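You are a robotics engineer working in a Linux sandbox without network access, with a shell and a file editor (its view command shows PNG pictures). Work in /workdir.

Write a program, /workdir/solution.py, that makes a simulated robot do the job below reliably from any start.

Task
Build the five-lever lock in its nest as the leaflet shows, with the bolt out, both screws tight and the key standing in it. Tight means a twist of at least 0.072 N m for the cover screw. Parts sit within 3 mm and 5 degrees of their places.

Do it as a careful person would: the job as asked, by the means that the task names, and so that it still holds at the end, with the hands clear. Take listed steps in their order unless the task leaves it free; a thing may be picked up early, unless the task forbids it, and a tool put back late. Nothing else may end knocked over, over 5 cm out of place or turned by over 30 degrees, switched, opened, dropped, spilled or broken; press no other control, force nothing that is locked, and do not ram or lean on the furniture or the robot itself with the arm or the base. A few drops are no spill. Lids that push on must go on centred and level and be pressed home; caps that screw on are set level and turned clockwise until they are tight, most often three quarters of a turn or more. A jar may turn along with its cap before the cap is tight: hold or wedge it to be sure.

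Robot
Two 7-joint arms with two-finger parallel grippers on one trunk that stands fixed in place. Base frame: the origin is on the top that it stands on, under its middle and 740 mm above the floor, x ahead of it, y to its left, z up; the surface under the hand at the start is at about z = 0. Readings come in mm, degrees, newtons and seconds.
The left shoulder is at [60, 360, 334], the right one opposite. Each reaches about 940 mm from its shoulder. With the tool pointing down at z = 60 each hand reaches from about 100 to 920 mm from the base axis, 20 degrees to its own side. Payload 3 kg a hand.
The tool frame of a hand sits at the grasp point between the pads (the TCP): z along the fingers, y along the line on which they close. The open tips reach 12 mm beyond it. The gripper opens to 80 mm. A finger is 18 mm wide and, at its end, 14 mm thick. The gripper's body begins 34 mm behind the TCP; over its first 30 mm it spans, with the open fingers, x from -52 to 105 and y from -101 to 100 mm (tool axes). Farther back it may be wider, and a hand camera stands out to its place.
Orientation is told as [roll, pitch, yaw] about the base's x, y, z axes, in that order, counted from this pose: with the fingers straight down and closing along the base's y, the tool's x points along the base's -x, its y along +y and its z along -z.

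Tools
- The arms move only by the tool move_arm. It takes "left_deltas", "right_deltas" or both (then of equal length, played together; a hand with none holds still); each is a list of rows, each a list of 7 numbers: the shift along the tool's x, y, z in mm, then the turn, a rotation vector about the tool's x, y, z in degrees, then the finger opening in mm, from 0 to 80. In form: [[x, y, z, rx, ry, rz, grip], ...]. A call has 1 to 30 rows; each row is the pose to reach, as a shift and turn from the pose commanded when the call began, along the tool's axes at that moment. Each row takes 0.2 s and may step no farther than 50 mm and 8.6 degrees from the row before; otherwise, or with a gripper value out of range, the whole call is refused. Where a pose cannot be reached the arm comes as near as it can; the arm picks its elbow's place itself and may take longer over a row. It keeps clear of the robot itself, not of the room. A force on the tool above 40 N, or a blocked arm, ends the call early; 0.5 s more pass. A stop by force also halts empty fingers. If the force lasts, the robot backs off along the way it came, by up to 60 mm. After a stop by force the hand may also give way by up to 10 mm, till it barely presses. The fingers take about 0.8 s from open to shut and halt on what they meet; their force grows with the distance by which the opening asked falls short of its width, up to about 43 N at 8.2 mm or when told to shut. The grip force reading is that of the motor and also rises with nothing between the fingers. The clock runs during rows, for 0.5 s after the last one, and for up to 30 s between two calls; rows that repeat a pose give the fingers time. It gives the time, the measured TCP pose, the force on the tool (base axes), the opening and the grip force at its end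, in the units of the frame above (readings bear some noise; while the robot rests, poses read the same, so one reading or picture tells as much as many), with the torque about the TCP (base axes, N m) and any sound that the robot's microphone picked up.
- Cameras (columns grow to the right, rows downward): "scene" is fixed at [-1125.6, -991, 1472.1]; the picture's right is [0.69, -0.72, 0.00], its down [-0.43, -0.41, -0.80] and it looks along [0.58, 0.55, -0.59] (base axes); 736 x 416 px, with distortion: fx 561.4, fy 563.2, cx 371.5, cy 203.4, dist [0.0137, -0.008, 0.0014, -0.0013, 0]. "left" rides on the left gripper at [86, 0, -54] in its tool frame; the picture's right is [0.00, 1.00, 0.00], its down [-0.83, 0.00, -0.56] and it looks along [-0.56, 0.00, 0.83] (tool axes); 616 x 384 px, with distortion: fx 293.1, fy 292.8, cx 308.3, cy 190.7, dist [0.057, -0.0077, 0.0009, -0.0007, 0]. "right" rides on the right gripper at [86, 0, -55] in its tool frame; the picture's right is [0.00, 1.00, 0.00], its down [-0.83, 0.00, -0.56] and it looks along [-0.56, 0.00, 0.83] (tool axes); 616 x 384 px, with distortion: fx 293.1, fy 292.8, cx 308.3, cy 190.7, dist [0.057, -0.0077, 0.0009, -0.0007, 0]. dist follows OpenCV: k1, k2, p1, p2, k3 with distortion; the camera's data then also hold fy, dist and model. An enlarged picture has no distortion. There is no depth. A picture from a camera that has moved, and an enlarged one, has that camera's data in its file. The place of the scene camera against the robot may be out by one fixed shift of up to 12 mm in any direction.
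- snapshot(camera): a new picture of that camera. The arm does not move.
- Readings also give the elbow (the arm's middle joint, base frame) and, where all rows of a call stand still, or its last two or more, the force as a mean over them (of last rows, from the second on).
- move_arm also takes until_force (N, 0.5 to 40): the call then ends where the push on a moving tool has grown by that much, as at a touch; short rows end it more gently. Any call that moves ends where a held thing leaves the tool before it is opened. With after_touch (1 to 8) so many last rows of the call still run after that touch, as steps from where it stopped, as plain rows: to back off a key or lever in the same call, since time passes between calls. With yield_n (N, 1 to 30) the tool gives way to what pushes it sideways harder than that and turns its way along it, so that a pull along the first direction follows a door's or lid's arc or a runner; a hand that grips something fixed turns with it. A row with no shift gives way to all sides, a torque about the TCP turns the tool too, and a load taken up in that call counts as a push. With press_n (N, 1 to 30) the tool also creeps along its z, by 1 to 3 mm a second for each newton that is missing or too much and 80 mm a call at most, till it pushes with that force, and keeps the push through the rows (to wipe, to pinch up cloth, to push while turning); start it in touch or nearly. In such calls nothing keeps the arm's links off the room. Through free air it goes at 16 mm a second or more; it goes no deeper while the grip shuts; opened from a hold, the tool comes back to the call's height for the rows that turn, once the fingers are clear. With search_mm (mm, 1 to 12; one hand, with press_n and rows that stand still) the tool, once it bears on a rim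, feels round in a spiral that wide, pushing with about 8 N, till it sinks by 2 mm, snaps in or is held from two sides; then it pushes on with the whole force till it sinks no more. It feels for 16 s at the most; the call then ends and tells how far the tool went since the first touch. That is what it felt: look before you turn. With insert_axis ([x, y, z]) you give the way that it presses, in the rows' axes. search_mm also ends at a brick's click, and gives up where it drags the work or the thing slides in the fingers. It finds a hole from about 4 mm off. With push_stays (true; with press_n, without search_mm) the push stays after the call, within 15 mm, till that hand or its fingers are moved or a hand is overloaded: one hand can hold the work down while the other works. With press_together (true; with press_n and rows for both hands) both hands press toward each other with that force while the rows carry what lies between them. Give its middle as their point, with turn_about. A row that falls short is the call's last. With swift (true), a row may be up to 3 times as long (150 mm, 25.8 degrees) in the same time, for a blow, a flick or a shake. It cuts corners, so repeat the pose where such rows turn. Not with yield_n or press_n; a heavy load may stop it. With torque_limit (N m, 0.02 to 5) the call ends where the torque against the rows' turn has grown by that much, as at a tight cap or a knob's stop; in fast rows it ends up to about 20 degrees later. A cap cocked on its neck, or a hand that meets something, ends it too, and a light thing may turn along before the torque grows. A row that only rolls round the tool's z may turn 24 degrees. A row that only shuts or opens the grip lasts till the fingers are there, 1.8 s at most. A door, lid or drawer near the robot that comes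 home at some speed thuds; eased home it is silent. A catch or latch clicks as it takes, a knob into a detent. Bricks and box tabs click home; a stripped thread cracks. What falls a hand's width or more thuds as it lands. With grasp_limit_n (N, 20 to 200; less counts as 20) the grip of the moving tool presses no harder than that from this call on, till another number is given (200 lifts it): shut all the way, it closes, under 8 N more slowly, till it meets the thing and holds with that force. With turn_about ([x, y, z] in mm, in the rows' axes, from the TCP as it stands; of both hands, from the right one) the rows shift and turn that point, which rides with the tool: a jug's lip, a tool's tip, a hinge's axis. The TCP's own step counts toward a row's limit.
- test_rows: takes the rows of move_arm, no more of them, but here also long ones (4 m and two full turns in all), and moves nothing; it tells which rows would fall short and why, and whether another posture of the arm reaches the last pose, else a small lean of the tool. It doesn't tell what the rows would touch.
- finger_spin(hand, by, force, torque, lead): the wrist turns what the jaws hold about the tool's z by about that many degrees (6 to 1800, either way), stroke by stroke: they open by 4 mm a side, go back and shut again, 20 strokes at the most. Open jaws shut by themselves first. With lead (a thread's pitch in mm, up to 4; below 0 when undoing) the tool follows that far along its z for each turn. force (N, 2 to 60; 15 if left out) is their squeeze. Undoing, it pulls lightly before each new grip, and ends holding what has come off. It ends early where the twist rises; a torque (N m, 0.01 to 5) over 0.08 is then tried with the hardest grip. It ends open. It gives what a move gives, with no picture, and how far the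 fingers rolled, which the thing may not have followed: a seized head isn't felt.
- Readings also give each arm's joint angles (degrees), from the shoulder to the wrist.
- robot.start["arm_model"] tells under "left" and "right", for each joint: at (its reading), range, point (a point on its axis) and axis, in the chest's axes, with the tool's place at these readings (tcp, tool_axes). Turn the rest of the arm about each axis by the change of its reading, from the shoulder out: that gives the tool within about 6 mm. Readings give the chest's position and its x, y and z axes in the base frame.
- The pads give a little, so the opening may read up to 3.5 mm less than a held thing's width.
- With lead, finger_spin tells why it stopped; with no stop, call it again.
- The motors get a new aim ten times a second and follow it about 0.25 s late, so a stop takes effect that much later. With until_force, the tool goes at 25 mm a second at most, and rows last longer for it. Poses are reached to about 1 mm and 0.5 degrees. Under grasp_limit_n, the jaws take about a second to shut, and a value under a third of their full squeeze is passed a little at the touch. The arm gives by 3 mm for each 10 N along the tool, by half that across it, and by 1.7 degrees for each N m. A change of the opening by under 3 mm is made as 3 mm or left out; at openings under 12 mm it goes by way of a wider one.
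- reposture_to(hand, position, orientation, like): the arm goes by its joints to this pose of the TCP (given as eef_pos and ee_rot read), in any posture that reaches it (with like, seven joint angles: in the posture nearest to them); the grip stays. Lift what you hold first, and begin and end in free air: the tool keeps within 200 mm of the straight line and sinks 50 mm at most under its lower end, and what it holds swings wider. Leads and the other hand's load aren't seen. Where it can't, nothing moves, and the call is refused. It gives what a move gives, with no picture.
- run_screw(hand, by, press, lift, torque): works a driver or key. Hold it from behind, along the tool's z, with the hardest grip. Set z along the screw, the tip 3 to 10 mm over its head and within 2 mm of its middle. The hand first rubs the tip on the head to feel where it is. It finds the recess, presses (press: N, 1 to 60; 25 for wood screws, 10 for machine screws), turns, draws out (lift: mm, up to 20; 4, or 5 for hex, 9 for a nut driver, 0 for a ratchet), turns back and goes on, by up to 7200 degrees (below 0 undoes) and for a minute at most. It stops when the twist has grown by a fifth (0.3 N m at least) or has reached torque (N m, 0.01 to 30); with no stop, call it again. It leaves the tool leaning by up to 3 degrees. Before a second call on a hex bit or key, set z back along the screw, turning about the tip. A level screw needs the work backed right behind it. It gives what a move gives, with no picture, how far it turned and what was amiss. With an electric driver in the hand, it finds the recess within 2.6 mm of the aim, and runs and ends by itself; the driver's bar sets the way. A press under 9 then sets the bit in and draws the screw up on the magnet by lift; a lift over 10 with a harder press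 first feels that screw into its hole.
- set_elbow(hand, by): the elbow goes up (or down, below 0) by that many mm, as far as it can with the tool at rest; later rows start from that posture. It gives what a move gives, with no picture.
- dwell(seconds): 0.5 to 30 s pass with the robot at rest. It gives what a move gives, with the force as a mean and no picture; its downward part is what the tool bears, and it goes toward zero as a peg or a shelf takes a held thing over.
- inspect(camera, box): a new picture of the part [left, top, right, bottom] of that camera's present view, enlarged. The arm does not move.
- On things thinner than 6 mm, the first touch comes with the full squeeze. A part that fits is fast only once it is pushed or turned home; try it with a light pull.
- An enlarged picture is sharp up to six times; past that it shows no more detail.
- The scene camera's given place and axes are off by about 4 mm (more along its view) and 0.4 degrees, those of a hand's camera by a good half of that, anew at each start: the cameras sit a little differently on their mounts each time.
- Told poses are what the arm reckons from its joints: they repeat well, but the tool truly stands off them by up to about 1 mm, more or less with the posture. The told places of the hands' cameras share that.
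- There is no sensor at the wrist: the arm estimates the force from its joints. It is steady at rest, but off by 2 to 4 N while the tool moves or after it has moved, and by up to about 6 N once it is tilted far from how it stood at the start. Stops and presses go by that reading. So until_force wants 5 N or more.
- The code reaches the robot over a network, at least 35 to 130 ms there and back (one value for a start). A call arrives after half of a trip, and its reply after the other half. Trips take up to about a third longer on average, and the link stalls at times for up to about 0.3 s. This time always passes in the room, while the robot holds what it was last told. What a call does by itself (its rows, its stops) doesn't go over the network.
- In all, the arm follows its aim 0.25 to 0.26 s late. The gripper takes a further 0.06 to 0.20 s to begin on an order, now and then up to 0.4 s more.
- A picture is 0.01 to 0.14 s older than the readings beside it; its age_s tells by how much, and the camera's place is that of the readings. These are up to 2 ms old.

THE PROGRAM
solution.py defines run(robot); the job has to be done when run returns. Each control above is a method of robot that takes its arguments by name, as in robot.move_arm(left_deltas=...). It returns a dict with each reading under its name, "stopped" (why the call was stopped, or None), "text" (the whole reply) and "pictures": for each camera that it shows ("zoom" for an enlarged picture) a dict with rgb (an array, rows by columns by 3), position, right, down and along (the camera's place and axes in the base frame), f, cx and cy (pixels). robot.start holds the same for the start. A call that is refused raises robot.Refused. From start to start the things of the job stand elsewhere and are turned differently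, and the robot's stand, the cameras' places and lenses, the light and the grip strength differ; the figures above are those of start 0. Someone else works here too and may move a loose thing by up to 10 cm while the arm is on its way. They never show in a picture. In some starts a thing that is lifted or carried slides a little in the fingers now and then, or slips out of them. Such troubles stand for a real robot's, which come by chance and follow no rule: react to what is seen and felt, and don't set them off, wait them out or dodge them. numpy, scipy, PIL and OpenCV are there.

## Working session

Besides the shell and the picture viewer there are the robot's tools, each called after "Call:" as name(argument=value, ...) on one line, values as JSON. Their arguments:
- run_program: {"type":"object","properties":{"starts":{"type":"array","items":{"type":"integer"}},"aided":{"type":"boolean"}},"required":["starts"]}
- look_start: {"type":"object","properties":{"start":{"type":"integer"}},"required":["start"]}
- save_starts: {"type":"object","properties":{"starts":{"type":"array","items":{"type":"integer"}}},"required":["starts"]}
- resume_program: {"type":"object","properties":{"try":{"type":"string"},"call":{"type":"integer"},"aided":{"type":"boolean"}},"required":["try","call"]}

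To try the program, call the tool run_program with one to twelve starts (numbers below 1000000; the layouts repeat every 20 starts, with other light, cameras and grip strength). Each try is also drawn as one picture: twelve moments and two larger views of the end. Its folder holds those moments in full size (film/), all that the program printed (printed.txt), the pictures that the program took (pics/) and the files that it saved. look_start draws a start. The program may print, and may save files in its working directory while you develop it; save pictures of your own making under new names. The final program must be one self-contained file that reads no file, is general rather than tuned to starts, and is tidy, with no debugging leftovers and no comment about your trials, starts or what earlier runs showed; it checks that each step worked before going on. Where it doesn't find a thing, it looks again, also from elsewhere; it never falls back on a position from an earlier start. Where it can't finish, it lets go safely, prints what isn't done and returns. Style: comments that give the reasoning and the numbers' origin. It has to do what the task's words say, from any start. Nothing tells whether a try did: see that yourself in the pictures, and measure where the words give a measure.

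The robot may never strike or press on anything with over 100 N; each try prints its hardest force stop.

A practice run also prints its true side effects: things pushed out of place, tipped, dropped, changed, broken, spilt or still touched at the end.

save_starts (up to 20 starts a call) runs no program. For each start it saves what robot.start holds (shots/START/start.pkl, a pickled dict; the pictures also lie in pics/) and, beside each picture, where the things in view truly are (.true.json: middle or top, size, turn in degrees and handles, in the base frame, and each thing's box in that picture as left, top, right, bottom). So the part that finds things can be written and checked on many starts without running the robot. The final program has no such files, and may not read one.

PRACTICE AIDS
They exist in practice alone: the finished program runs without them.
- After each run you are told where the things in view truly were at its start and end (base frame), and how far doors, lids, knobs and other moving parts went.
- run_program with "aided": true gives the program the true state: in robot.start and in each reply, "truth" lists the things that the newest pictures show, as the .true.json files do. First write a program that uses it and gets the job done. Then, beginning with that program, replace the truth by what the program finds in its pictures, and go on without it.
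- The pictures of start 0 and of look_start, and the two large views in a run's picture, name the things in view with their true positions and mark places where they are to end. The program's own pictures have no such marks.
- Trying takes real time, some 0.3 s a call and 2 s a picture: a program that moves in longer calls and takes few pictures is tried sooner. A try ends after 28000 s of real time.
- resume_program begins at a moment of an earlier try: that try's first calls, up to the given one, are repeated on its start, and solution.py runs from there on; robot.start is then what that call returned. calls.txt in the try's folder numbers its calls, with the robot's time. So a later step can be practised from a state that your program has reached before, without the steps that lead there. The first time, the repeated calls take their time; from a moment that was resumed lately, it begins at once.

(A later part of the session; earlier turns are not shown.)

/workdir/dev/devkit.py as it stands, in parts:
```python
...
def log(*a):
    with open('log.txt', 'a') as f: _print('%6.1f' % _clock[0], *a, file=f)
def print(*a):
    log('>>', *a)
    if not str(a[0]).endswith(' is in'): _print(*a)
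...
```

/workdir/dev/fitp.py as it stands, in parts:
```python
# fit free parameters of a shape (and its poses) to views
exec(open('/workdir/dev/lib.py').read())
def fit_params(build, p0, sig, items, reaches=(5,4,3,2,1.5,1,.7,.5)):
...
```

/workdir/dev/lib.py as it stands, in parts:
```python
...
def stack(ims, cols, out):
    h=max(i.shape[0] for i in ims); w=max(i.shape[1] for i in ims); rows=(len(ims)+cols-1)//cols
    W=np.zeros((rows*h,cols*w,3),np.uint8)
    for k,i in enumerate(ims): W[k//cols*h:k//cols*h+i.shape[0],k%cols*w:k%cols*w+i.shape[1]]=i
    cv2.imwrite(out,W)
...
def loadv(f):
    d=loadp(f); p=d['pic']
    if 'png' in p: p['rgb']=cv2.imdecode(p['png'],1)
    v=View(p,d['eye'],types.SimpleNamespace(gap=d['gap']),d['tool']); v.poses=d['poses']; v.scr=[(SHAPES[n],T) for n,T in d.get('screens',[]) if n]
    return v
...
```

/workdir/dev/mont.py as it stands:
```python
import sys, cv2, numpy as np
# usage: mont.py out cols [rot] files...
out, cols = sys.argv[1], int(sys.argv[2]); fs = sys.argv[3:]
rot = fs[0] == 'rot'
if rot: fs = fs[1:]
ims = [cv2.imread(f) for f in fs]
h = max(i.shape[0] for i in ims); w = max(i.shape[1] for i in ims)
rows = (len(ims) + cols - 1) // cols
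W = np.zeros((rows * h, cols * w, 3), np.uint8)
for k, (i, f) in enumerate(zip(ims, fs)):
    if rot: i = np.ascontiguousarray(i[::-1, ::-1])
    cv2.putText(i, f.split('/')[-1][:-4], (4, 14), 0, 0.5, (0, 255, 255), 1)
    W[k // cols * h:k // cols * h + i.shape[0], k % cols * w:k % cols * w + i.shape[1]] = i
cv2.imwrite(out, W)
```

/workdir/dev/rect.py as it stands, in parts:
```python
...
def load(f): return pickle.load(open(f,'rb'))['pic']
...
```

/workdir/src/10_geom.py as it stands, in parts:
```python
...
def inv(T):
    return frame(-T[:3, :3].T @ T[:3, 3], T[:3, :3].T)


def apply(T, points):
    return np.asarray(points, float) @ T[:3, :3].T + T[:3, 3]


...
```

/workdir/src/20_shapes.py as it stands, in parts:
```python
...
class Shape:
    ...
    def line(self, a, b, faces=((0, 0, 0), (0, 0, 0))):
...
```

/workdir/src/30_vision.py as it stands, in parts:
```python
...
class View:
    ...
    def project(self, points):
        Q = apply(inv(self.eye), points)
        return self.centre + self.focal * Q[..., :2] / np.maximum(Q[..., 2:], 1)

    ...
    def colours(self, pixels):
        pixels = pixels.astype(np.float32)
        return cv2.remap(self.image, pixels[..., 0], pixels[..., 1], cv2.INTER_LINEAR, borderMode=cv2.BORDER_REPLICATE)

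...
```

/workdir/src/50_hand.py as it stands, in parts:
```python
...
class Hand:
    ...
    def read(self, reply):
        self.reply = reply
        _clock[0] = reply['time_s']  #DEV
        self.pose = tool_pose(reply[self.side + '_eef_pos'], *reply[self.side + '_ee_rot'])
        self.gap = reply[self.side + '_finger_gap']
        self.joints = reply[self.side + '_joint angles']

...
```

```bash
cd /workdir && awk '$1>=535.5' runs/039_start4/log.txt | grep -v -E "stroke|_case " | sed -e "s/'hardest press[^']*', //; s/'stops so far[^']*', //" | cut -c1-230; grep stroke runs/039_start4/log.txt | cut -c1-150 | head -30; grep -m1 "leant" runs/039_start4/log.txt
```

```text
 535.5    ! right [240.8 -83.8  15.4] miss [-1.42  0.4   2.88] F [-0.9, -0.3, 0.9] gap 23.2 0.0 q [  11   33   52  160 -116   68  -13] ['stopped in row 4 (right hand): the force on the tool passed its limit at 40 N (the readings a
 535.5 >> the fingers met something above the screw 2
 538.5    test right right hand would fall short: row 9, 10, 11 (row 9: joint 5, 6 at its end (1 is at the shoulder); short by 2.0 mm and 57.0 degrees; another posture of the arm reaches the last pose)
 546.0   spots 0.17(245,-83)
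 546.0    072_screw_2 q 0.61 [ 246.06  -83.87    0.86 -112.96   -3.71  139.13] score 0.31
 548.4    073_screw_2_stereo q 0.62 [ 246.01  -83.94    3.82  111.35    1.45 -139.92] flat
 548.4   plan screw 2 left hold (0, 0, 1.5) pitch 45 yaw -179 -> -150 cost 3.5 room 2.1 1.5
 568.8    074_screw_2 q 0.40 [254.92 -81.16   4.07  43.9   67.78 -55.26] score 0.12
 568.8 >> the screw 2 is not where it was
 572.3    test left left hand would fall short: row 2, 3, 4, 5, 6, 7, 8, 9, 10, 11 (row 2: the arm would meet the other arm; short by 3.0 mm and 4.0 degrees; another posture of the arm reaches the last pose)
 572.3    test left left hand would fall short: row 2, 3, 4, 5, 6, 7, 8, 9 (row 2: the arm would meet the other arm; short by 6.0 mm and 6.0 degrees; another posture of the arm reaches the last pose)
 572.3    test left left hand would fall short: row 2, 3, 4, 5, 6, 7, 8, 9, 10, 11 (row 2: the arm would meet the other arm; short by 1.0 mm and 5.0 degrees; another posture of the arm reaches the last pose)
 572.3    test left left hand would fall short: row 2, 3, 4, 5, 6, 7, 8 (row 2: the arm would meet the other arm; short by 9.0 mm and 7.0 degrees; another posture of the arm reaches the last pose)
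 580.8   spots 0.16(244,-84)
 580.8    076_screw_2 q 0.66 [ 246.11  -84.65    1.95 -111.77   -3.96  140.29] score 0.43
 583.0    077_screw_2_stereo q 0.66 [ 245.7   -84.27    3.59  111.37    1.42 -139.94] flat
 583.0   plan screw 2 left hold (0, 0, 1.5) pitch 45 yaw -179 -> -150 cost 3.9 room 1.8 1.5
 593.6    078_screw_2 q 0.46 [254.56 -82.24   3.62  33.05  71.57 -41.66] score 0.11
 593.6 >> the screw 2 is not where it was
 597.2    test left left hand would fall short: row 2, 3, 4, 5, 6, 7, 8, 9, 10, 11 (row 2: the arm would meet the other arm; short by 3.0 mm and 4.0 degrees; another posture of the arm reaches the last pose)
 597.2    test left left hand would fall short: row 2, 3, 4, 5, 6, 7, 8, 9 (row 2: the arm would meet the other arm; short by 6.0 mm and 6.0 degrees; another posture of the arm reaches the last pose)
 597.2    test left left hand would fall short: row 2, 3, 4, 5, 6, 7, 8, 9, 10, 11 (row 2: the arm would meet the other arm; short by 1.0 mm and 5.0 degrees; another posture of the arm reaches the last pose)
 597.2    test left left hand would fall short: row 2, 3, 4, 5, 6, 7, 8 (row 2: the arm would meet the other arm; short by 8.0 mm and 7.0 degrees; another posture of the arm reaches the last pose)
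 605.1   spots 0.17(244,-83)
 605.1    080_screw_2 q 0.68 [ 245.78  -84.29    2.3   111.67    2.64 -140.68] score 0.42
 607.6    081_screw_2_stereo q 0.65 [ 245.62  -84.13    3.15  111.18    1.78 -139.71] flat
 607.6   plan screw 2 left hold (0, 0, 1.5) pitch -30 yaw 2 -> 30 cost 4.5 room 1.4 1.3
 612.9    082_screw_2 q 0.77 [ 247.17  -84.54    3.93  112.51    2.59 -137.98] score 0.53
 614.5    083_screw_2_stereo q 0.83 [ 246.82  -84.52    4.27  116.3     3.54 -136.11] TILTED (flat 0.76)
 621.6    ! left [243.9 -84.9  15.2] miss [-0.34 -0.96  2.  ] F [0.5, -1.4, 0.1] gap 22.9 0.0 q [124  42 -46 141 -12   6 102] ["stopped in row 4 (left hand): the force on the tool changed by as much as was asked; the commanded pos
 624.6   grip short 1.2 off [ 0.08 -0.06 -1.41] left [243.9 -84.7  15.2] miss [-0.   0.2 -0.5] F [0.2, -0.8, 0.4] gap 7.8 32.3 q [124  42 -46 141 -12   6 102] ['stops so far: 5, the hardest at 40 N']
 632.1    084_screw_2_held q 0.93 [ 271.68   95.47   49.14  -12.64   -3.25 -149.62] change [-0.34  0.09  2.06  0.42  9.5  -0.02] slid q 0.93 [-0.34  0.09  2.06  0.42  9.5  -0.02]
 640.1   seat lowered off [0.03 0.23 0.25] None
 643.3    087_screw_2_placed q 0.93 [271.91  94.75  38.23  -0.72  -0.26 -90.32] off [ 0.01  0.19  0.1  -0.21 -0.6   0.03]
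 643.3   tighten left yaw -29.999999999999996 swing 120 cost 0.10590776661814254
 649.4    089_head q 0.98 [271.85  95.43  37.65  -0.04  -0.05 -90.4 ] off [-0.14  0.11  5.06  0.09 -0.16 -0.  ]
 698.0    090_head q 0.96 [271.72  95.26  35.43  -0.31   0.26 -90.4 ] off [ 0.03 -0.02  2.85 -0.28 -0.14 -0.  ]
 743.8    091_head q 0.96 [271.6   95.11  32.77  -0.12   0.01 -90.4 ] off [ 0.19 -0.13  0.19  0.   -0.17 -0.  ]
 759.5    092_head q 0.96 [271.59  95.08  32.81  -0.09  -0.13 -90.4 ] off [ 0.21 -0.14  0.22  0.11 -0.24 -0.  ]
 759.5   likeness 0.39
 794.6    094_head q 0.94 [271.59  95.07  32.86  -0.16  -0.01 -90.4 ] off [ 0.22 -0.15  0.27 -0.01 -0.21 -0.  ]
 812.8    095_head q 0.96 [271.8   95.32  33.23  -0.33   0.6  -90.39] off [-0.03  0.06  0.64 -0.5   0.07 -0.  ]
 812.8   likeness 0.97
 812.8 >> the screw 2 is in
 812.8 ===== key t 812.8
 812.8 cpu 73
 812.8   plan key left hold (0, 0, 66) pitch 0 yaw 180 -> 180 cost 0.5 room 30.0 24.1
 812.8    test left left hand would fall short: row 8, 9 (row 8: the arm would meet the other arm; short by 25.0 mm and 8.0 degrees; another posture of the arm reaches the last pose)
 812.8   plan key left hold (0, 0, 66) pitch 0 yaw 0 -> 0 cost 0.5 room 19.7 24.1
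 812.8    test left left hand would fall short: row 8, 9 (row 8: the arm would meet the other arm; short by 12.0 mm and 0.0 degrees; another posture of the arm reaches the last pose)
 812.8   plan key left hold (0, 0, 66) pitch 10 yaw 180 -> 180 cost 0.8 room 30.0 24.3
 812.8    test left left hand would fall short: row 7, 8, 9 (row 7: the arm would meet the other arm; short by 18.0 mm and 5.0 degrees; another posture of the arm reaches the last pose)
 812.8   plan key left hold (0, 0, 66) pitch 10 yaw 0 -> 0 cost 0.8 room 30.0 24.0
 818.3    097_key q 0.69 [ 256.83 -323.31    0.81    1.46   -1.6   -90.74] score 0.39
 820.9    098_key_stereo q 0.74 [ 263.7  -323.22    4.4     6.65   -6.61  -91.2 ] TILTED (flat 0.68)
 826.2   grip short -0.2 off [-0.08  0.25  0.28] left [ 254.6 -322.9   71.7] miss [ 0.03  0.25 -0.58] F [0.9, -1.2, 1.1] gap 3.7 44.9 q [ 49  54  30  82 -18  53  79] ['stops so far: 5, the hardest at 40 N']
 833.4    099_key_held q 0.54 [267.8   51.49  52.99 -10.78  11.33 -91.  ] change [-0.28  4.02 -1.59  0.45 13.75  0.82] slid q 0.54 [-0.28  4.02 -1.59  0.45 13.75  0.82]
 840.5    ! left [284.8  42.5  99.9] miss [ 1.71 -0.26 23.04] F [-0.7, -0.2, 0.4] gap 3.7 44.8 q [  4   6  48 156   0  23  53] ["stopped in row 9 (left hand): the force on the tool changed by as much as was asked; the commanded po
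 840.5   seat lowered off [ 0.22 -0.37 21.55] stopped in row 9 (left hand): the force on the tool changed by as much
 841.6    ! left [284.9  42.5  99.9] miss [ 0.1   0.   22.55] F [-1.2, -0.2, 1.9] gap 3.7 44.8 q [  4   6  48 156  -1  23  53] ["stopped in row 2 (left hand): the force on the tool changed by as much as was asked; the commanded po
 841.6   seat lowered off [ 0.32 -0.37 21.55] stopped in row 2 (left hand): the force on the tool changed by as much
 858.7    felt left [285.3  40.   99. ] miss [0. 0. 0.] F [0.4, 2.5, 9.1] gap 3.7 45.3 q [  6   6  46 156  -2  22  54] ['the left tool went since the first touch: [0.2, -2.2, -0.8]', 'stops so far: 5, the hardest at 40 N']
 858.7   seat felt off [ 0.72 -2.87 20.65] None
 875.5    felt left [285.1  37.5  98.8] miss [0. 0. 0.] F [1.2, 0.5, 5.1] gap 3.7 44.5 q [  7   7  45 156  -2  23  54] ['the left tool went since the first touch: [-0.2, -2.4, -0.4]', 'stops so far: 5, the hardest at 40 N']
 875.5   seat felt off [ 0.52 -5.37 20.45] None
 876.9    ! left [283.9  37.8 114.4] miss [-1.2   0.3  -2.95] F [-0.1, -0.3, -1.2] gap 3.7 45.1 q [  6   2  48 156   6  26  49] ['stops so far: 5, the hardest at 40 N']
 876.9    101_key_held q 0.48 [283.78  42.69  50.81   7.58  -6.11 -90.49] change [ 3.5  -0.19 -8.42 -0.1  -8.92  0.59] slid q 0.48 [ 3.5  -0.19 -8.42 -0.1  -8.92  0.59]
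 885.8    ! left [293.1  43.2 101.1] miss [ 0.13 -0.14 27.69] F [-0.2, 0.1, 0.4] gap 3.7 45.1 q [  4   8  45 152  11  31  41] ["stopped in row 7 (left hand): the force on the tool changed by as much as was asked; the commanded pos
 885.8   seat lowered off [-0.19 -0.39 26.77] stopped in row 7 (left hand): the force on the tool changed by as much
 886.8    ! left [293.2  43.2 101.1] miss [ 0.1   0.   27.77] F [-0.9, 0.1, 0.2] gap 3.7 45.0 q [  4   8  45 152  11  31  41] ["stopped in row 2 (left hand): the force on the tool changed by as much as was asked; the commanded pos
 886.8   seat lowered off [-0.09 -0.39 26.77] stopped in row 2 (left hand): the force on the tool changed by as much
 904.0    felt left [292.8  40.6 100.5] miss [0. 0. 0.] F [1.7, 1.0, 7.3] gap 3.7 44.7 q [  6   8  44 152  10  31  41] ['the left tool went since the first touch: [-0.2, -2.4, -0.4]', 'stops so far: 5, the hardest at 40 N']
 904.0   seat felt off [-0.49 -2.99 26.17] None
 920.8    felt left [293.4  37.9 100.1] miss [0. 0. 0.] F [0.9, 2.5, 8.7] gap 3.7 45.3 q [  7   8  43 151  10  31  42] ['the left tool went since the first touch: [0.5, -2.8, -0.3]', 'stops so far: 5, the hardest at 40 N']
 920.8   seat felt off [ 0.11 -5.69 25.77] None
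 922.0    ! left [291.5  38.3 110.4] miss [-1.9   0.4  -2.93] F [0.0, 0.6, -1.9] gap 3.7 45.2 q [  7   6  44 151  13  33  40] ['stops so far: 5, the hardest at 40 N']
 922.0    103_key_held q 0.53 [281.21  42.07  47.24  -0.06   0.38 -89.58] change [ 0.27  0.03  0.01 -0.35  0.11 -0.35] slid q 0.57 [ 7.2   0.1  -4.53  0.4   0.25  0.38]
 930.5    ! left [293.9  42.7 100.5] miss [ 0.49 -0.98 26.81] F [-1.2, -1.0, 1.1] gap 3.7 45.1 q [  7   8  43 152  11  31  40] ["stopped in row 7 (left hand): the force on the tool changed by as much as was asked; the commanded po
 930.5   seat lowered off [ 0.29 -0.5  25.84] stopped in row 7 (left hand): the force on the tool changed by as much
 931.5    ! left [294.   42.6 100.5] miss [ 0.1  -0.1  26.84] F [-1.2, -0.7, 1.2] gap 3.7 44.9 q [  7   8  43 152  11  31  40] ["stopped in row 2 (left hand): the force on the tool changed by as much as was asked; the commanded po
 931.5   seat lowered off [ 0.39 -0.6  25.84] stopped in row 2 (left hand): the force on the tool changed by as much
 948.8    felt left [294.1  40.4  99.9] miss [0. 0. 0.] F [1.1, 1.7, 7.9] gap 3.7 44.7 q [  8   8  42 152  11  31  40] ['the left tool went since the first touch: [0.0, -2.4, -0.3]', 'stops so far: 5, the hardest at 40 N']
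 948.8   seat felt off [ 0.49 -2.8  25.24] None
 965.5    ! left [294.7  37.3  99.5] miss [ 0.6 -3.1 -0.4] F [1.6, 2.0, 8.9] gap 3.7 45.1 q [ 10   8  41 151  10  31  41] ['the left tool went since the first touch: [0.8, -3.0, -0.3]', 'stops so far: 5, the hardest at 40 N']
 965.5    felt left [294.7  37.3  99.5] miss [0. 0. 0.] F [1.6, 2.0, 8.9] gap 3.7 45.1 q [ 10   8  41 151  10  31  41] ['the left tool went since the first touch: [0.8, -3.0, -0.3]', 'stops so far: 5, the hardest at 40 N']
 965.5   seat felt off [ 1.09 -5.9  24.84] None
 969.2    ! left [292.9  38.2 147.3] miss [-1.8   0.9  -2.62] F [-0.2, 1.1, -2.1] gap 13.8 0.0 q [  9  -2  43 151  20  40  35] ['stops so far: 5, the hardest at 40 N']
 969.2    106_key_placed q 0.29 [284.92  41.74  36.14   1.28  -0.51 -91.01] off [ 5.29  1.49 24.77  1.21  0.47 -0.78]
 969.2 >> the key does not look seated
 972.1    108_key q 0.47 [312.15  69.9   26.11  12.31   0.    -2.86] score 0.33
 972.1    109_key q 0.59 [257.92  67.84  26.74   2.22 -18.41 178.57] score 0.43
 975.4    110_key_stereo q 0.50 [258.19  67.46  29.53   2.29 -18.4  178.98] TILTED (flat 0.32)
 975.4   plan key right hold (0, 0, 66) pitch 0 yaw 90 -> 180 cost 1.3 room 30.0 23.6
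 980.0    test right right hand would fall short: row 18, 19, 20, 21, 22 (row 18: the arm would meet the robot's body; short by 2.0 mm and 126.0 degrees; another posture of the arm reaches the last pose)
 980.0   plan key left hold (0, 0, 66) pitch 0 yaw -90 -> 0 cost 1.3 room 30.0 23.6
 985.0    111_key q 0.49 [ 251.64   78.17   29.97   -3.25   17.1  -172.81] score 0.39
 985.0 >> the key is not where it was
 989.4    113_key q 0.33 [246.87  78.95  30.04  94.61  53.01 -84.62] score 0.44
 989.4    114_key q 0.46 [249.71  68.14 -15.65  42.19 -62.86  33.28] score 0.44
 989.4    115_key q 0.47 [ 246.11   70.87  -14.41   74.44   55.13 -113.49] score 0.44
 989.4    117_key q 0.54 [249.39 -32.57  -2.84 -47.93 -78.25 -36.66] score 0.59
 995.6    118_key_stereo q 0.43 [250.34 -31.77   3.28 -47.94 -80.05 -36.36] TILTED (flat 0.39)
 997.1    119_key q 0.54 [251.   -31.09  -0.97 -93.52  55.27 100.78] score 0.59
 998.7    120_key_stereo q 0.43 [251.02 -31.11   2.97 -94.84  48.46  94.79] flat
1000.2    121_key q 0.55 [249.42 -32.52  -1.89 -92.17  55.88  99.56] score 0.60
1001.8    122_key_stereo q 0.45 [249.91 -32.34  -0.09 -94.28  48.77  94.35] flat
1005.8    124_key q 0.58 [251.11 -32.28   7.96 -48.02 -87.44 -38.15] score 0.63
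1010.1    125_key_stereo q 0.48 [252.72 -33.78  -2.63 -41.84 -82.77 -41.91] flat
1011.7    126_key q 0.43 [ 243.87  -26.92   33.08 -101.     73.96   88.01] score 0.63
1011.7    127_key q 0.56 [252.76 -30.69   9.86 -46.77 -89.42 -36.91] score 0.65
1014.0    128_key_stereo q 0.38 [251.   -26.88  12.93 -41.47 -83.   -41.39] flat
1019.5    130_key q 0.36 [339.15  69.67   8.13 -62.74 -38.36 -87.42] score 0.29
1019.5    131_key q 0.32 [343.51  63.66 -11.71 -63.13 -44.31 -79.05] score 0.29
1019.5    132_key q 0.37 [338.72  71.04   8.6  -36.78  57.56  67.79] score 0.29
1028.3    134_key q 0.71 [ 251.89  -28.71    6.94 -100.66   48.12   89.84] score 0.58
1032.6    135_key_stereo q 0.74 [ 250.63  -30.24   11.69 -101.85   50.75   88.11] TILTED (flat 0.51)
1032.6 >> no hand can grasp the key
1032.6 >> no hand can grasp the key
1032.6 >> no hand can grasp the key
1032.6 >> no hand can grasp the key
1032.6 >> no hand can grasp the key
1032.6 >> no hand can grasp the key
1032.6 >> the key could not be put in
1032.6 >> not done: key
 380.3   stroke right [334.4   1.9  45.2] miss [ 1.    0.15 -0.57] F [3.0, 0.9, 1.2] gap 8.1 22.5 q [  7  28  38 142 -47  23  42] ['hardest press of b
 385.3   stroke right [334.6   1.7  45.5] miss [ 1.2  -0.05 -0.27] F [1.7, 2.3, 1.3] gap 7.9 31.2 q [  7  28  38 142 -47  23  42] ['hardest press of b
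 389.9   stroke right [334.    1.5  45.4] miss [ 0.6  -0.25 -0.37] F [4.1, 0.9, 0.9] gap 8.1 18.5 q [  8  27  38 142 -47  22  42] ['hardest press of b
 394.9   stroke right [334.3   1.5  45.6] miss [ 0.9  -0.25 -0.17] F [3.5, 0.0, 1.5] gap 8.0 33.3 q [  6  28  39 141 -49  23  43] ['hardest press of b
 400.0   stroke right [334.5   2.2  45.4] miss [ 1.1   0.45 -0.37] F [2.6, 2.0, 1.4] gap 8.1 19.4 q [  6  28  39 141 -49  24  43] ['hardest press of b
 404.4   stroke right [333.9   1.7  45.4] miss [ 0.5  -0.05 -0.37] F [3.1, -0.4, 0.2] gap 8.2 17.4 q [  5  28  40 141 -49  23  43] ['hardest press of 
 409.8   stroke right [334.3   2.2  45.1] miss [ 0.9   0.45 -0.67] F [1.9, 1.2, 2.0] gap 8.2 18.0 q [  5  28  40 141 -49  23  43] ['hardest press of b
 414.4   stroke right [334.7   1.5  46.1] miss [ 1.3  -0.25  0.33] F [3.8, -0.7, 1.3] gap 7.8 34.0 q [  5  28  40 141 -48  24  43] ['hardest press of 
 428.1   stroke right [334.1   1.8  45.2] miss [ 0.58 -0.17  0.2 ] F [3.8, 0.4, 1.9] gap 7.7 30.7 q [  6  28  39 141 -49  23  44] ['hardest press of b
 433.1   stroke right [334.2   1.6  44.9] miss [ 0.68 -0.37 -0.1 ] F [2.6, 0.0, 1.7] gap 8.0 17.8 q [  5  29  40 141 -50  24  44] ['hardest press of b
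 437.7   stroke right [334.3   1.7  45.1] miss [ 0.78 -0.27  0.1 ] F [1.8, 0.4, 1.6] gap 7.8 33.9 q [  4  29  40 141 -50  24  44] ['hardest press of b
 442.4   stroke right [333.9   1.8  45.1] miss [ 0.38 -0.17  0.1 ] F [3.0, -0.4, 1.9] gap 7.9 33.3 q [  5  29  40 141 -50  24  44] ['hardest press of 
 447.1   stroke right [334.    1.7  44.8] miss [ 0.48 -0.27 -0.2 ] F [2.6, -0.2, 1.3] gap 8.0 20.4 q [  4  29  41 141 -50  24  44] ['hardest press of 
 451.7   stroke right [334.2   1.7  44.7] miss [ 0.68 -0.27 -0.3 ] F [2.6, -0.7, 1.2] gap 7.8 33.1 q [  4  29  41 141 -50  24  44] ['hardest press of 
 456.7   stroke right [333.9   1.9  44.9] miss [ 0.38 -0.07 -0.1 ] F [2.9, -0.9, 0.4] gap 8.2 17.2 q [  4  29  41 141 -51  24  45] ['hardest press of 
 461.3   stroke right [334.1   1.8  45. ] miss [ 0.58 -0.17 -0.  ] F [3.7, -0.8, 0.6] gap 8.1 16.7 q [  4  29  40 141 -50  24  44] ['hardest press of 
 474.8   stroke right [334.2   1.7  46.2] miss [0.51 0.05 0.29] F [2.9, 2.0, 0.9] gap 7.5 30.9 q [  4  29  41 141 -50  24  44] ['hardest press of base
 479.8   stroke right [333.9   1.4  46.1] miss [ 0.21 -0.25  0.19] F [-1.0, -0.7, 0.4] gap 7.2 34.3 q [  4  29  40 141 -50  24  44] ['hardest press of
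 484.5   stroke right [333.7   1.4  45.9] miss [ 0.01 -0.25 -0.01] F [1.1, 2.4, 1.3] gap 7.7 17.8 q [  5  28  40 141 -50  24  44] ['hardest press of b
 489.2   stroke right [334.    1.7  45.8] miss [ 0.31  0.05 -0.11] F [1.7, 3.3, 0.5] gap 7.6 21.2 q [  4  29  41 141 -50  24  44] ['hardest press of b
 494.2   stroke right [333.8   1.5  45.9] miss [ 0.11 -0.15 -0.01] F [1.9, 1.5, 1.2] gap 7.6 23.2 q [  4  29  41 141 -51  24  44] ['hardest press of b
 499.2   stroke right [333.6   1.3  45.7] miss [-0.09 -0.35 -0.21] F [-0.1, 0.2, 1.0] gap 7.5 22.7 q [  4  29  41 141 -51  24  45] ['hardest press of 
 509.9   stroke right [334.5   1.9  45.8] miss [ 1.16 -0.03  0.03] F [2.9, -0.1, 1.3] gap 7.3 44.9 q [  4  29  41 141 -50  24  44] ['hardest press of 
 522.1   stroke right [332.9   2.1  45.7] miss [-0.25  0.41  0.63] F [2.1, 0.7, 3.2] gap 7.3 45.5 q [ -8  36  52 140 -62  31 -24] ['hardest press of b
 659.9   stroke left [272.3  95.4  45.5] miss [1.25 0.02 0.53] F [-1.2, -1.1, -1.6] gap 8.2 21.7 q [ 35  11  10 164 -21   6 -84] ['hardest press of ba
 664.9   stroke left [271.8  94.8  46. ] miss [ 0.75 -0.58  1.03] F [0.5, -0.5, 0.3] gap 8.2 17.1 q [ 38  11   9 164 -17   5 -87] ['hardest press of b
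 669.6   stroke left [271.8  95.3  45.9] miss [ 0.75 -0.08  0.93] F [-0.7, 0.2, 0.2] gap 8.4 17.2 q [ 36  11  10 164 -18   6 -86] ['hardest press of b
 674.5   stroke left [271.7  95.   45.1] miss [ 0.65 -0.38  0.13] F [-1.6, -0.6, -0.1] gap 8.0 32.3 q [ 37  11  10 164 -18   6 -86] ['hardest press of
 679.2   stroke left [271.6  94.9  45.8] miss [ 0.55 -0.48  0.83] F [-2.4, -2.4, -1.1] gap 8.2 19.1 q [ 35  11  11 164 -19   6 -86] ['hardest press of
 683.8   stroke left [271.9  94.9  46.1] miss [ 0.85 -0.48  1.13] F [0.2, 0.5, 2.0] gap 8.0 32.5 q [ 35  11  10 164 -20   6 -84] ['hardest press of ba
 266.2    ! left [381.2 232.5 293.7] miss [ -5.23 -92.92 -99.78] F [0.7, -0.7, 1.0] gap 80.0 0.1 q [ 76 -45 -47 152 -39  75 -29] ['the left forearm leant on something, up to 41 N', 'hardest press of base, trunk or arm so far: 36 N', 'stops so far: 1', 'stopped in row 16 (left hand): the arm was blocked (forearm on something outside); the commanded pose is now the measured one']
```

View /workdir/runs/039_start4/film.png

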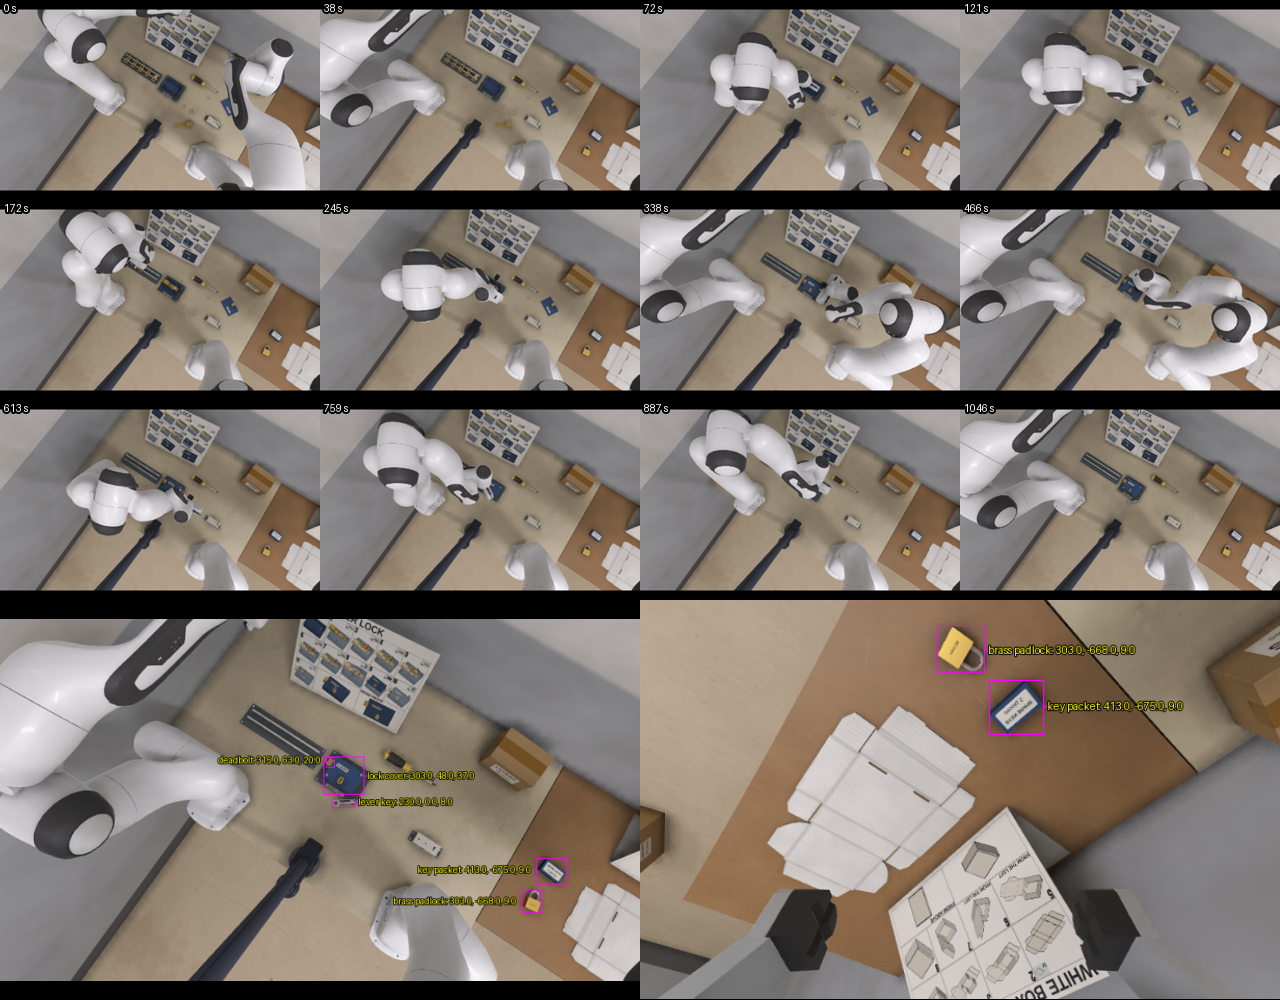

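```bash
cd /workdir && python3 - <<'E'
import glob,os,re,pickle,numpy as np
d='runs/039_start4'
T={}
for l in open(d+'/log.txt'):
    m=re.match(r'\s*([\d.]+)\s+(\d\d\d_\w+)',l)
    if m: T[m[2]]=float(m[1])
t0=None;last=(0,0)
for k,v in T.items():
    t=os.path.getmtime(f'{d}/{k}.jpg'); t0=t0 or t
    if 'placed' in k or 'head' in k: print(k,v,round(t-t0),'ratio %.1f'%((t-t0-last[1])/(v-last[0]+1e-9))); last=(v,t-t0)
s=pickle.load(open('shots/3/start.pkl','rb'))
import json; print(json.dumps(s['arm_model'])[:2500]); print(s['chest position'], s['left_elbow'])
E
nproc; ps aux --sort=-%cpu | head -5 | cut -c1-200
```

```text
013_bolt_placed 74.7 74 ratio 1.0
019_red_lever_placed 103.2 106 ratio 1.1
025_green_lever_placed 133.0 141 ratio 1.2
031_white_lever_placed 165.8 175 ratio 1.0
037_blue_lever_placed 191.7 204 ratio 1.1
043_black_lever_placed 225.2 242 ratio 1.1
049_curtain_placed 261.4 313 ratio 2.0
055_cover_placed 314.1 372 ratio 1.1
061_screw_1_placed 361.4 468 ratio 2.0
063_head 367.0 474 ratio 1.1
064_head 419.0 586 ratio 2.2
065_head 464.7 703 ratio 2.6
066_head 513.3 812 ratio 2.2
067_head 526.3 830 ratio 1.4
087_screw_2_placed 643.3 966 ratio 1.2
089_head 649.4 973 ratio 1.2
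090_head 698.0 1083 ratio 2.3
091_head 743.8 1175 ratio 2.0
092_head 759.5 1188 ratio 0.9
094_head 794.6 1225 ratio 1.1
095_head 812.8 1241 ratio 0.8
106_key_placed 969.2 1807 ratio 3.6
{"left": {"at": [5.98, -17.84, 3.3, 145.71, 1.29, 52.19, 8.35], "range": [[-164.0, 164.0], [-99.0, 99.0], [-164.0, 164.0], [6.0, 174.0], [-164.0, 164.0], [-33.0, 179.0], [-209.0, 119.0]], "point": [[60.0, 360.0, 0.0], [60.0, 360.0, 0.0], [-36.3, 370.1, 300.8], [41.2, 357.2, 326.1], [390.9, 304.1, 155.3], [390.9, 304.1, 155.3], [477.8, 291.4, 48.2]], "axis": [[0.0, 0.0, -1.0], [0.1041, 0.9946, 0.0], [0.3046, -0.0319, -0.9519], [0.1584, 0.9872, 0.0176], [-0.7808, 0.1143, 0.6142], [0.1448, 0.9895, -0.0001], [0.0015, -0.0001, 1.0]], "slides": [false, false, false, false, false, false, false], "tcp": [477.7, 291.4, -51.8], "tool_axes": [[-1.0, -0.0003, 0.0015], [-0.0003, 1.0, 0.0001], [-0.0015, 0.0001, -1.0]]}, "right": {"at": [22.22, 14.49, 5.93, 107.68, -1.76, 57.93, 28.9], "range": [[-164.0, 164.0], [-99.0, 99.0], [-164.0, 164.0], [6.0, 174.0], [-164.0, 164.0], [-33.0, 179.0], [-209.0, 119.0]], "point": [[60.0, -360.0, 0.0], [60.0, -360.0, 0.0], [133.2, -330.1, 306.0], [203.5, -292.2, 285.5], [527.9, -116.0, 151.4], [527.9, -116.0, 151.4], [605.0, -73.5, 44.3]], "axis": [[0.0, 0.0, 1.0], [-0.3781, 0.9258, 0.0], [0.2316, 0.0946, 0.9682], [-0.4687, 0.883, 0.0259], [0.7418, 0.4094, -0.5312], [-0.4832, 0.8755, -0.0002], [-0.0001, -0.0003, -1.0]], "slides": [false, false, false, false, false, false, false], "tcp": [604.9, -73.6, -55.7], "tool_axes": [[-1.0, 0.0, 0.0001], [0.0, 1.0, -0.0003], [-0.0001, -0.0003, -1.0]]}}
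[-0.1, -0.1, 334.0] [41.0, 356.8, 660.0]
2
USER       PID %CPU %MEM    VSZ   RSS TTY      STAT START   TIME COMMAND
root      4105  0.3  0.0      0     0 ?        I    14:40   0:12 [kdamond.0]
root         1  0.3  0.3  65664 13400 ?        S<Ll 12:23   0:36 /process_api --firecracker-init --addr 0.0.0.0:2024 --max-ws-buffer-size 32768 --block-local-connections --log-vsock-port 5002 --contro
root      4628  0.0  0.0      0     0 ?        I    15:03   0:00 [kworker/1:2-events]
```

```bash
cd /workdir && R=runs/039_start4; python3 dev/mont.py /tmp/m.png 3 $R/097_key.jpg $R/098_key_stereo.jpg $R/099_key_held.jpg $R/103_key_held.jpg $R/135_key_stereo.jpg $R/134_key.jpg $R/058_screw_1_held.jpg $R/084_screw_2_held.jpg $R/074_screw_2.jpg
```

```text
(no output)
```

View /tmp/m.png

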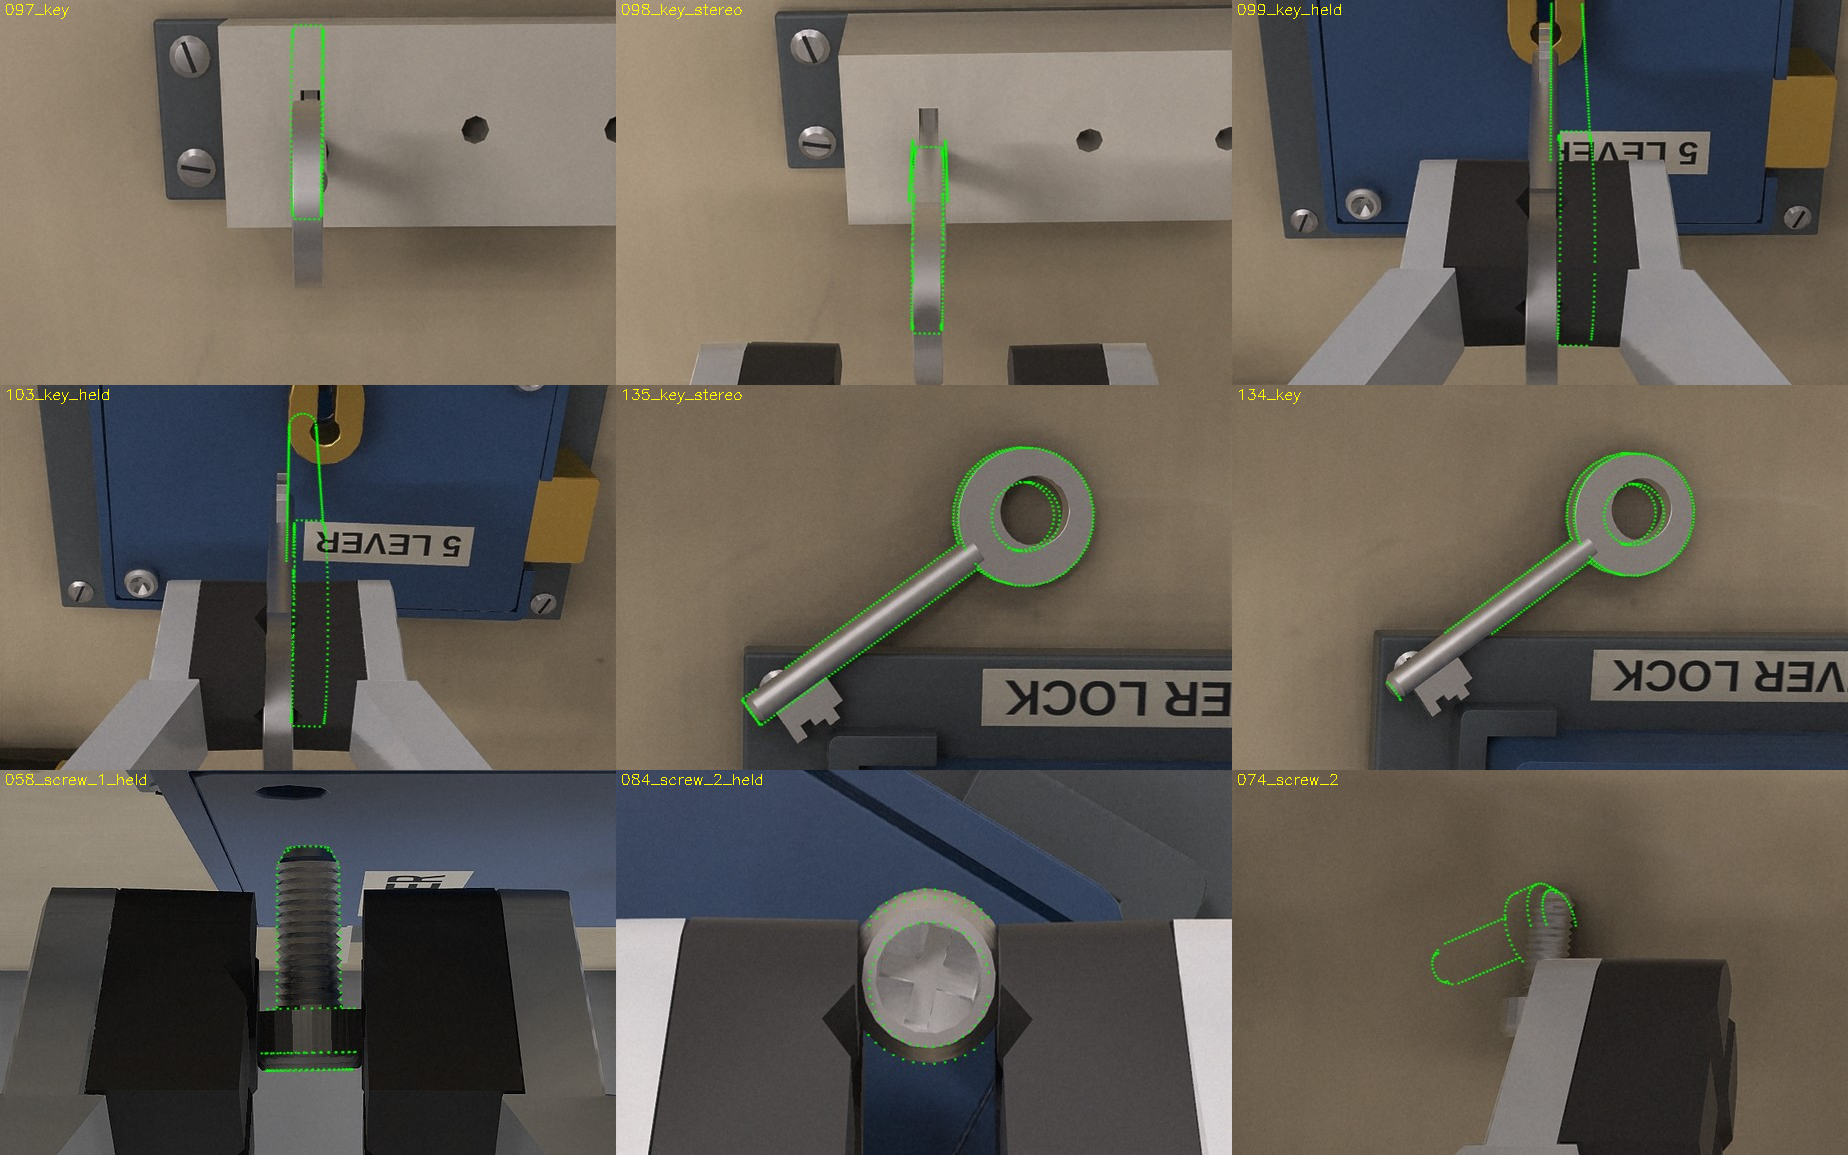

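```bash
cd /workdir && cat dev/fitp.py; cat > /tmp/t.py <<'E'
exec(open('/workdir/dev/lib.py').read())
ims=[]
for f in ('134_key','135_key_stereo'):
    v=loadv(f'runs/039_start4/{f}.pkl'); 
    T=loadv('runs/039_start4/135_key_stereo.pkl').poses[0][1]
    S=16
    z,y=np.meshgrid(np.arange(-4,82,1/S),np.arange(-17,17,1/S))
    im=v.colours(v.project(apply(T,np.dstack([0*y,y,z]))))[...,::-1].astype(np.uint8).copy()
    for a in range(0,81,5): cv2.line(im,((a+4)*S,0),((a+4)*S,12),(0,255,255),1); cv2.putText(im,str(a),((a+4)*S,24),0,.4,(0,255,255))
    for a in range(-15,16,5): cv2.line(im,(0,(a+17)*S),(12,(a+17)*S),(0,255,255),1); cv2.putText(im,str(a),(14,(a+17)*S),0,.4,(0,255,255))
    print(apply(inv(T),v.eye[:3,3]))
    ims.append(im)
stack(ims,1,'/tmp/m.png')
E
OPENBLAS_NUM_THREADS=1 python3 /tmp/t.py
```

```text
# fit free parameters of a shape (and its poses) to views
exec(open('/workdir/dev/lib.py').read())
def fit_params(build, p0, sig, items, reaches=(5,4,3,2,1.5,1,.7,.5)):
    """items: list of (views, pose, screens); poses get x,y,yaw freedom"""
    p=np.array(p0,float); n=len(p); poses=[it[1] for it in items]
    for reach in reaches:
        s=build(*p); N=n+3*len(items); H=np.zeros((N,N)); g=np.zeros(N)
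        H[:n,:n]=np.diag(1/np.square(sig)); g[:n]=-(p-p0)/np.square(sig); H[n:,n:]+=np.eye(N-n)*1e-3
        ss=[]
        for j in range(n):
            for e in (0.003,-0.003,0.0011):
                q=p.copy(); q[j]+=e; s2=build(*q)
                if len(s2.points)==len(s.points): break
            ss.append((s2.points-s.points)/e)
        for i,(views,_,scr) in enumerate(items):
            T=poses[i]
            for v in views:
                k=v.visible(s,T,scr)
                if len(k)<5: continue
                found,normal,w=v.edges(s,T,k,reach); sc=v.scale(apply(T,s.points[k]))
                m=lambda P,U:((v.project(apply(U,P))-found)*normal).sum(1)/sc
                m0=m(s.points[k],T); J=np.zeros((len(k),N))
                for j in range(n): J[:,j]=(m(s.points[k]+.01*ss[j][k],T)-m0)/.01
                for j,U in enumerate((shift(.01)@T,shift(0,.01)@T,T@turn(rz=.01))): J[:,n+3*i+j]=(m(s.points[k],U)-m0)/.01
                w=w/(1+(m0/(.5*reach))**2)**2/.3**2
                H+=J.T@(w[:,None]*J); g-=J.T@(w*m0)
        d=np.linalg.solve(H,g); p+=d[:n]
        for i in range(len(items)): a=d[n+3*i:n+3*i+3]; poses[i]=shift(a[0],a[1])@poses[i]@turn(rz=a[2])
    return p,poses
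def ground(v,uv,z):
    ray=v.eye[:3,:3]@np.r_[(np.array(uv)-v.centre)/v.focal,1]; e=v.eye[:3,3]
    return e+ray*(z-e[2])/ray[2]
[-319.33   98.06  -53.41]
[-325.54   57.61    2.76]
```

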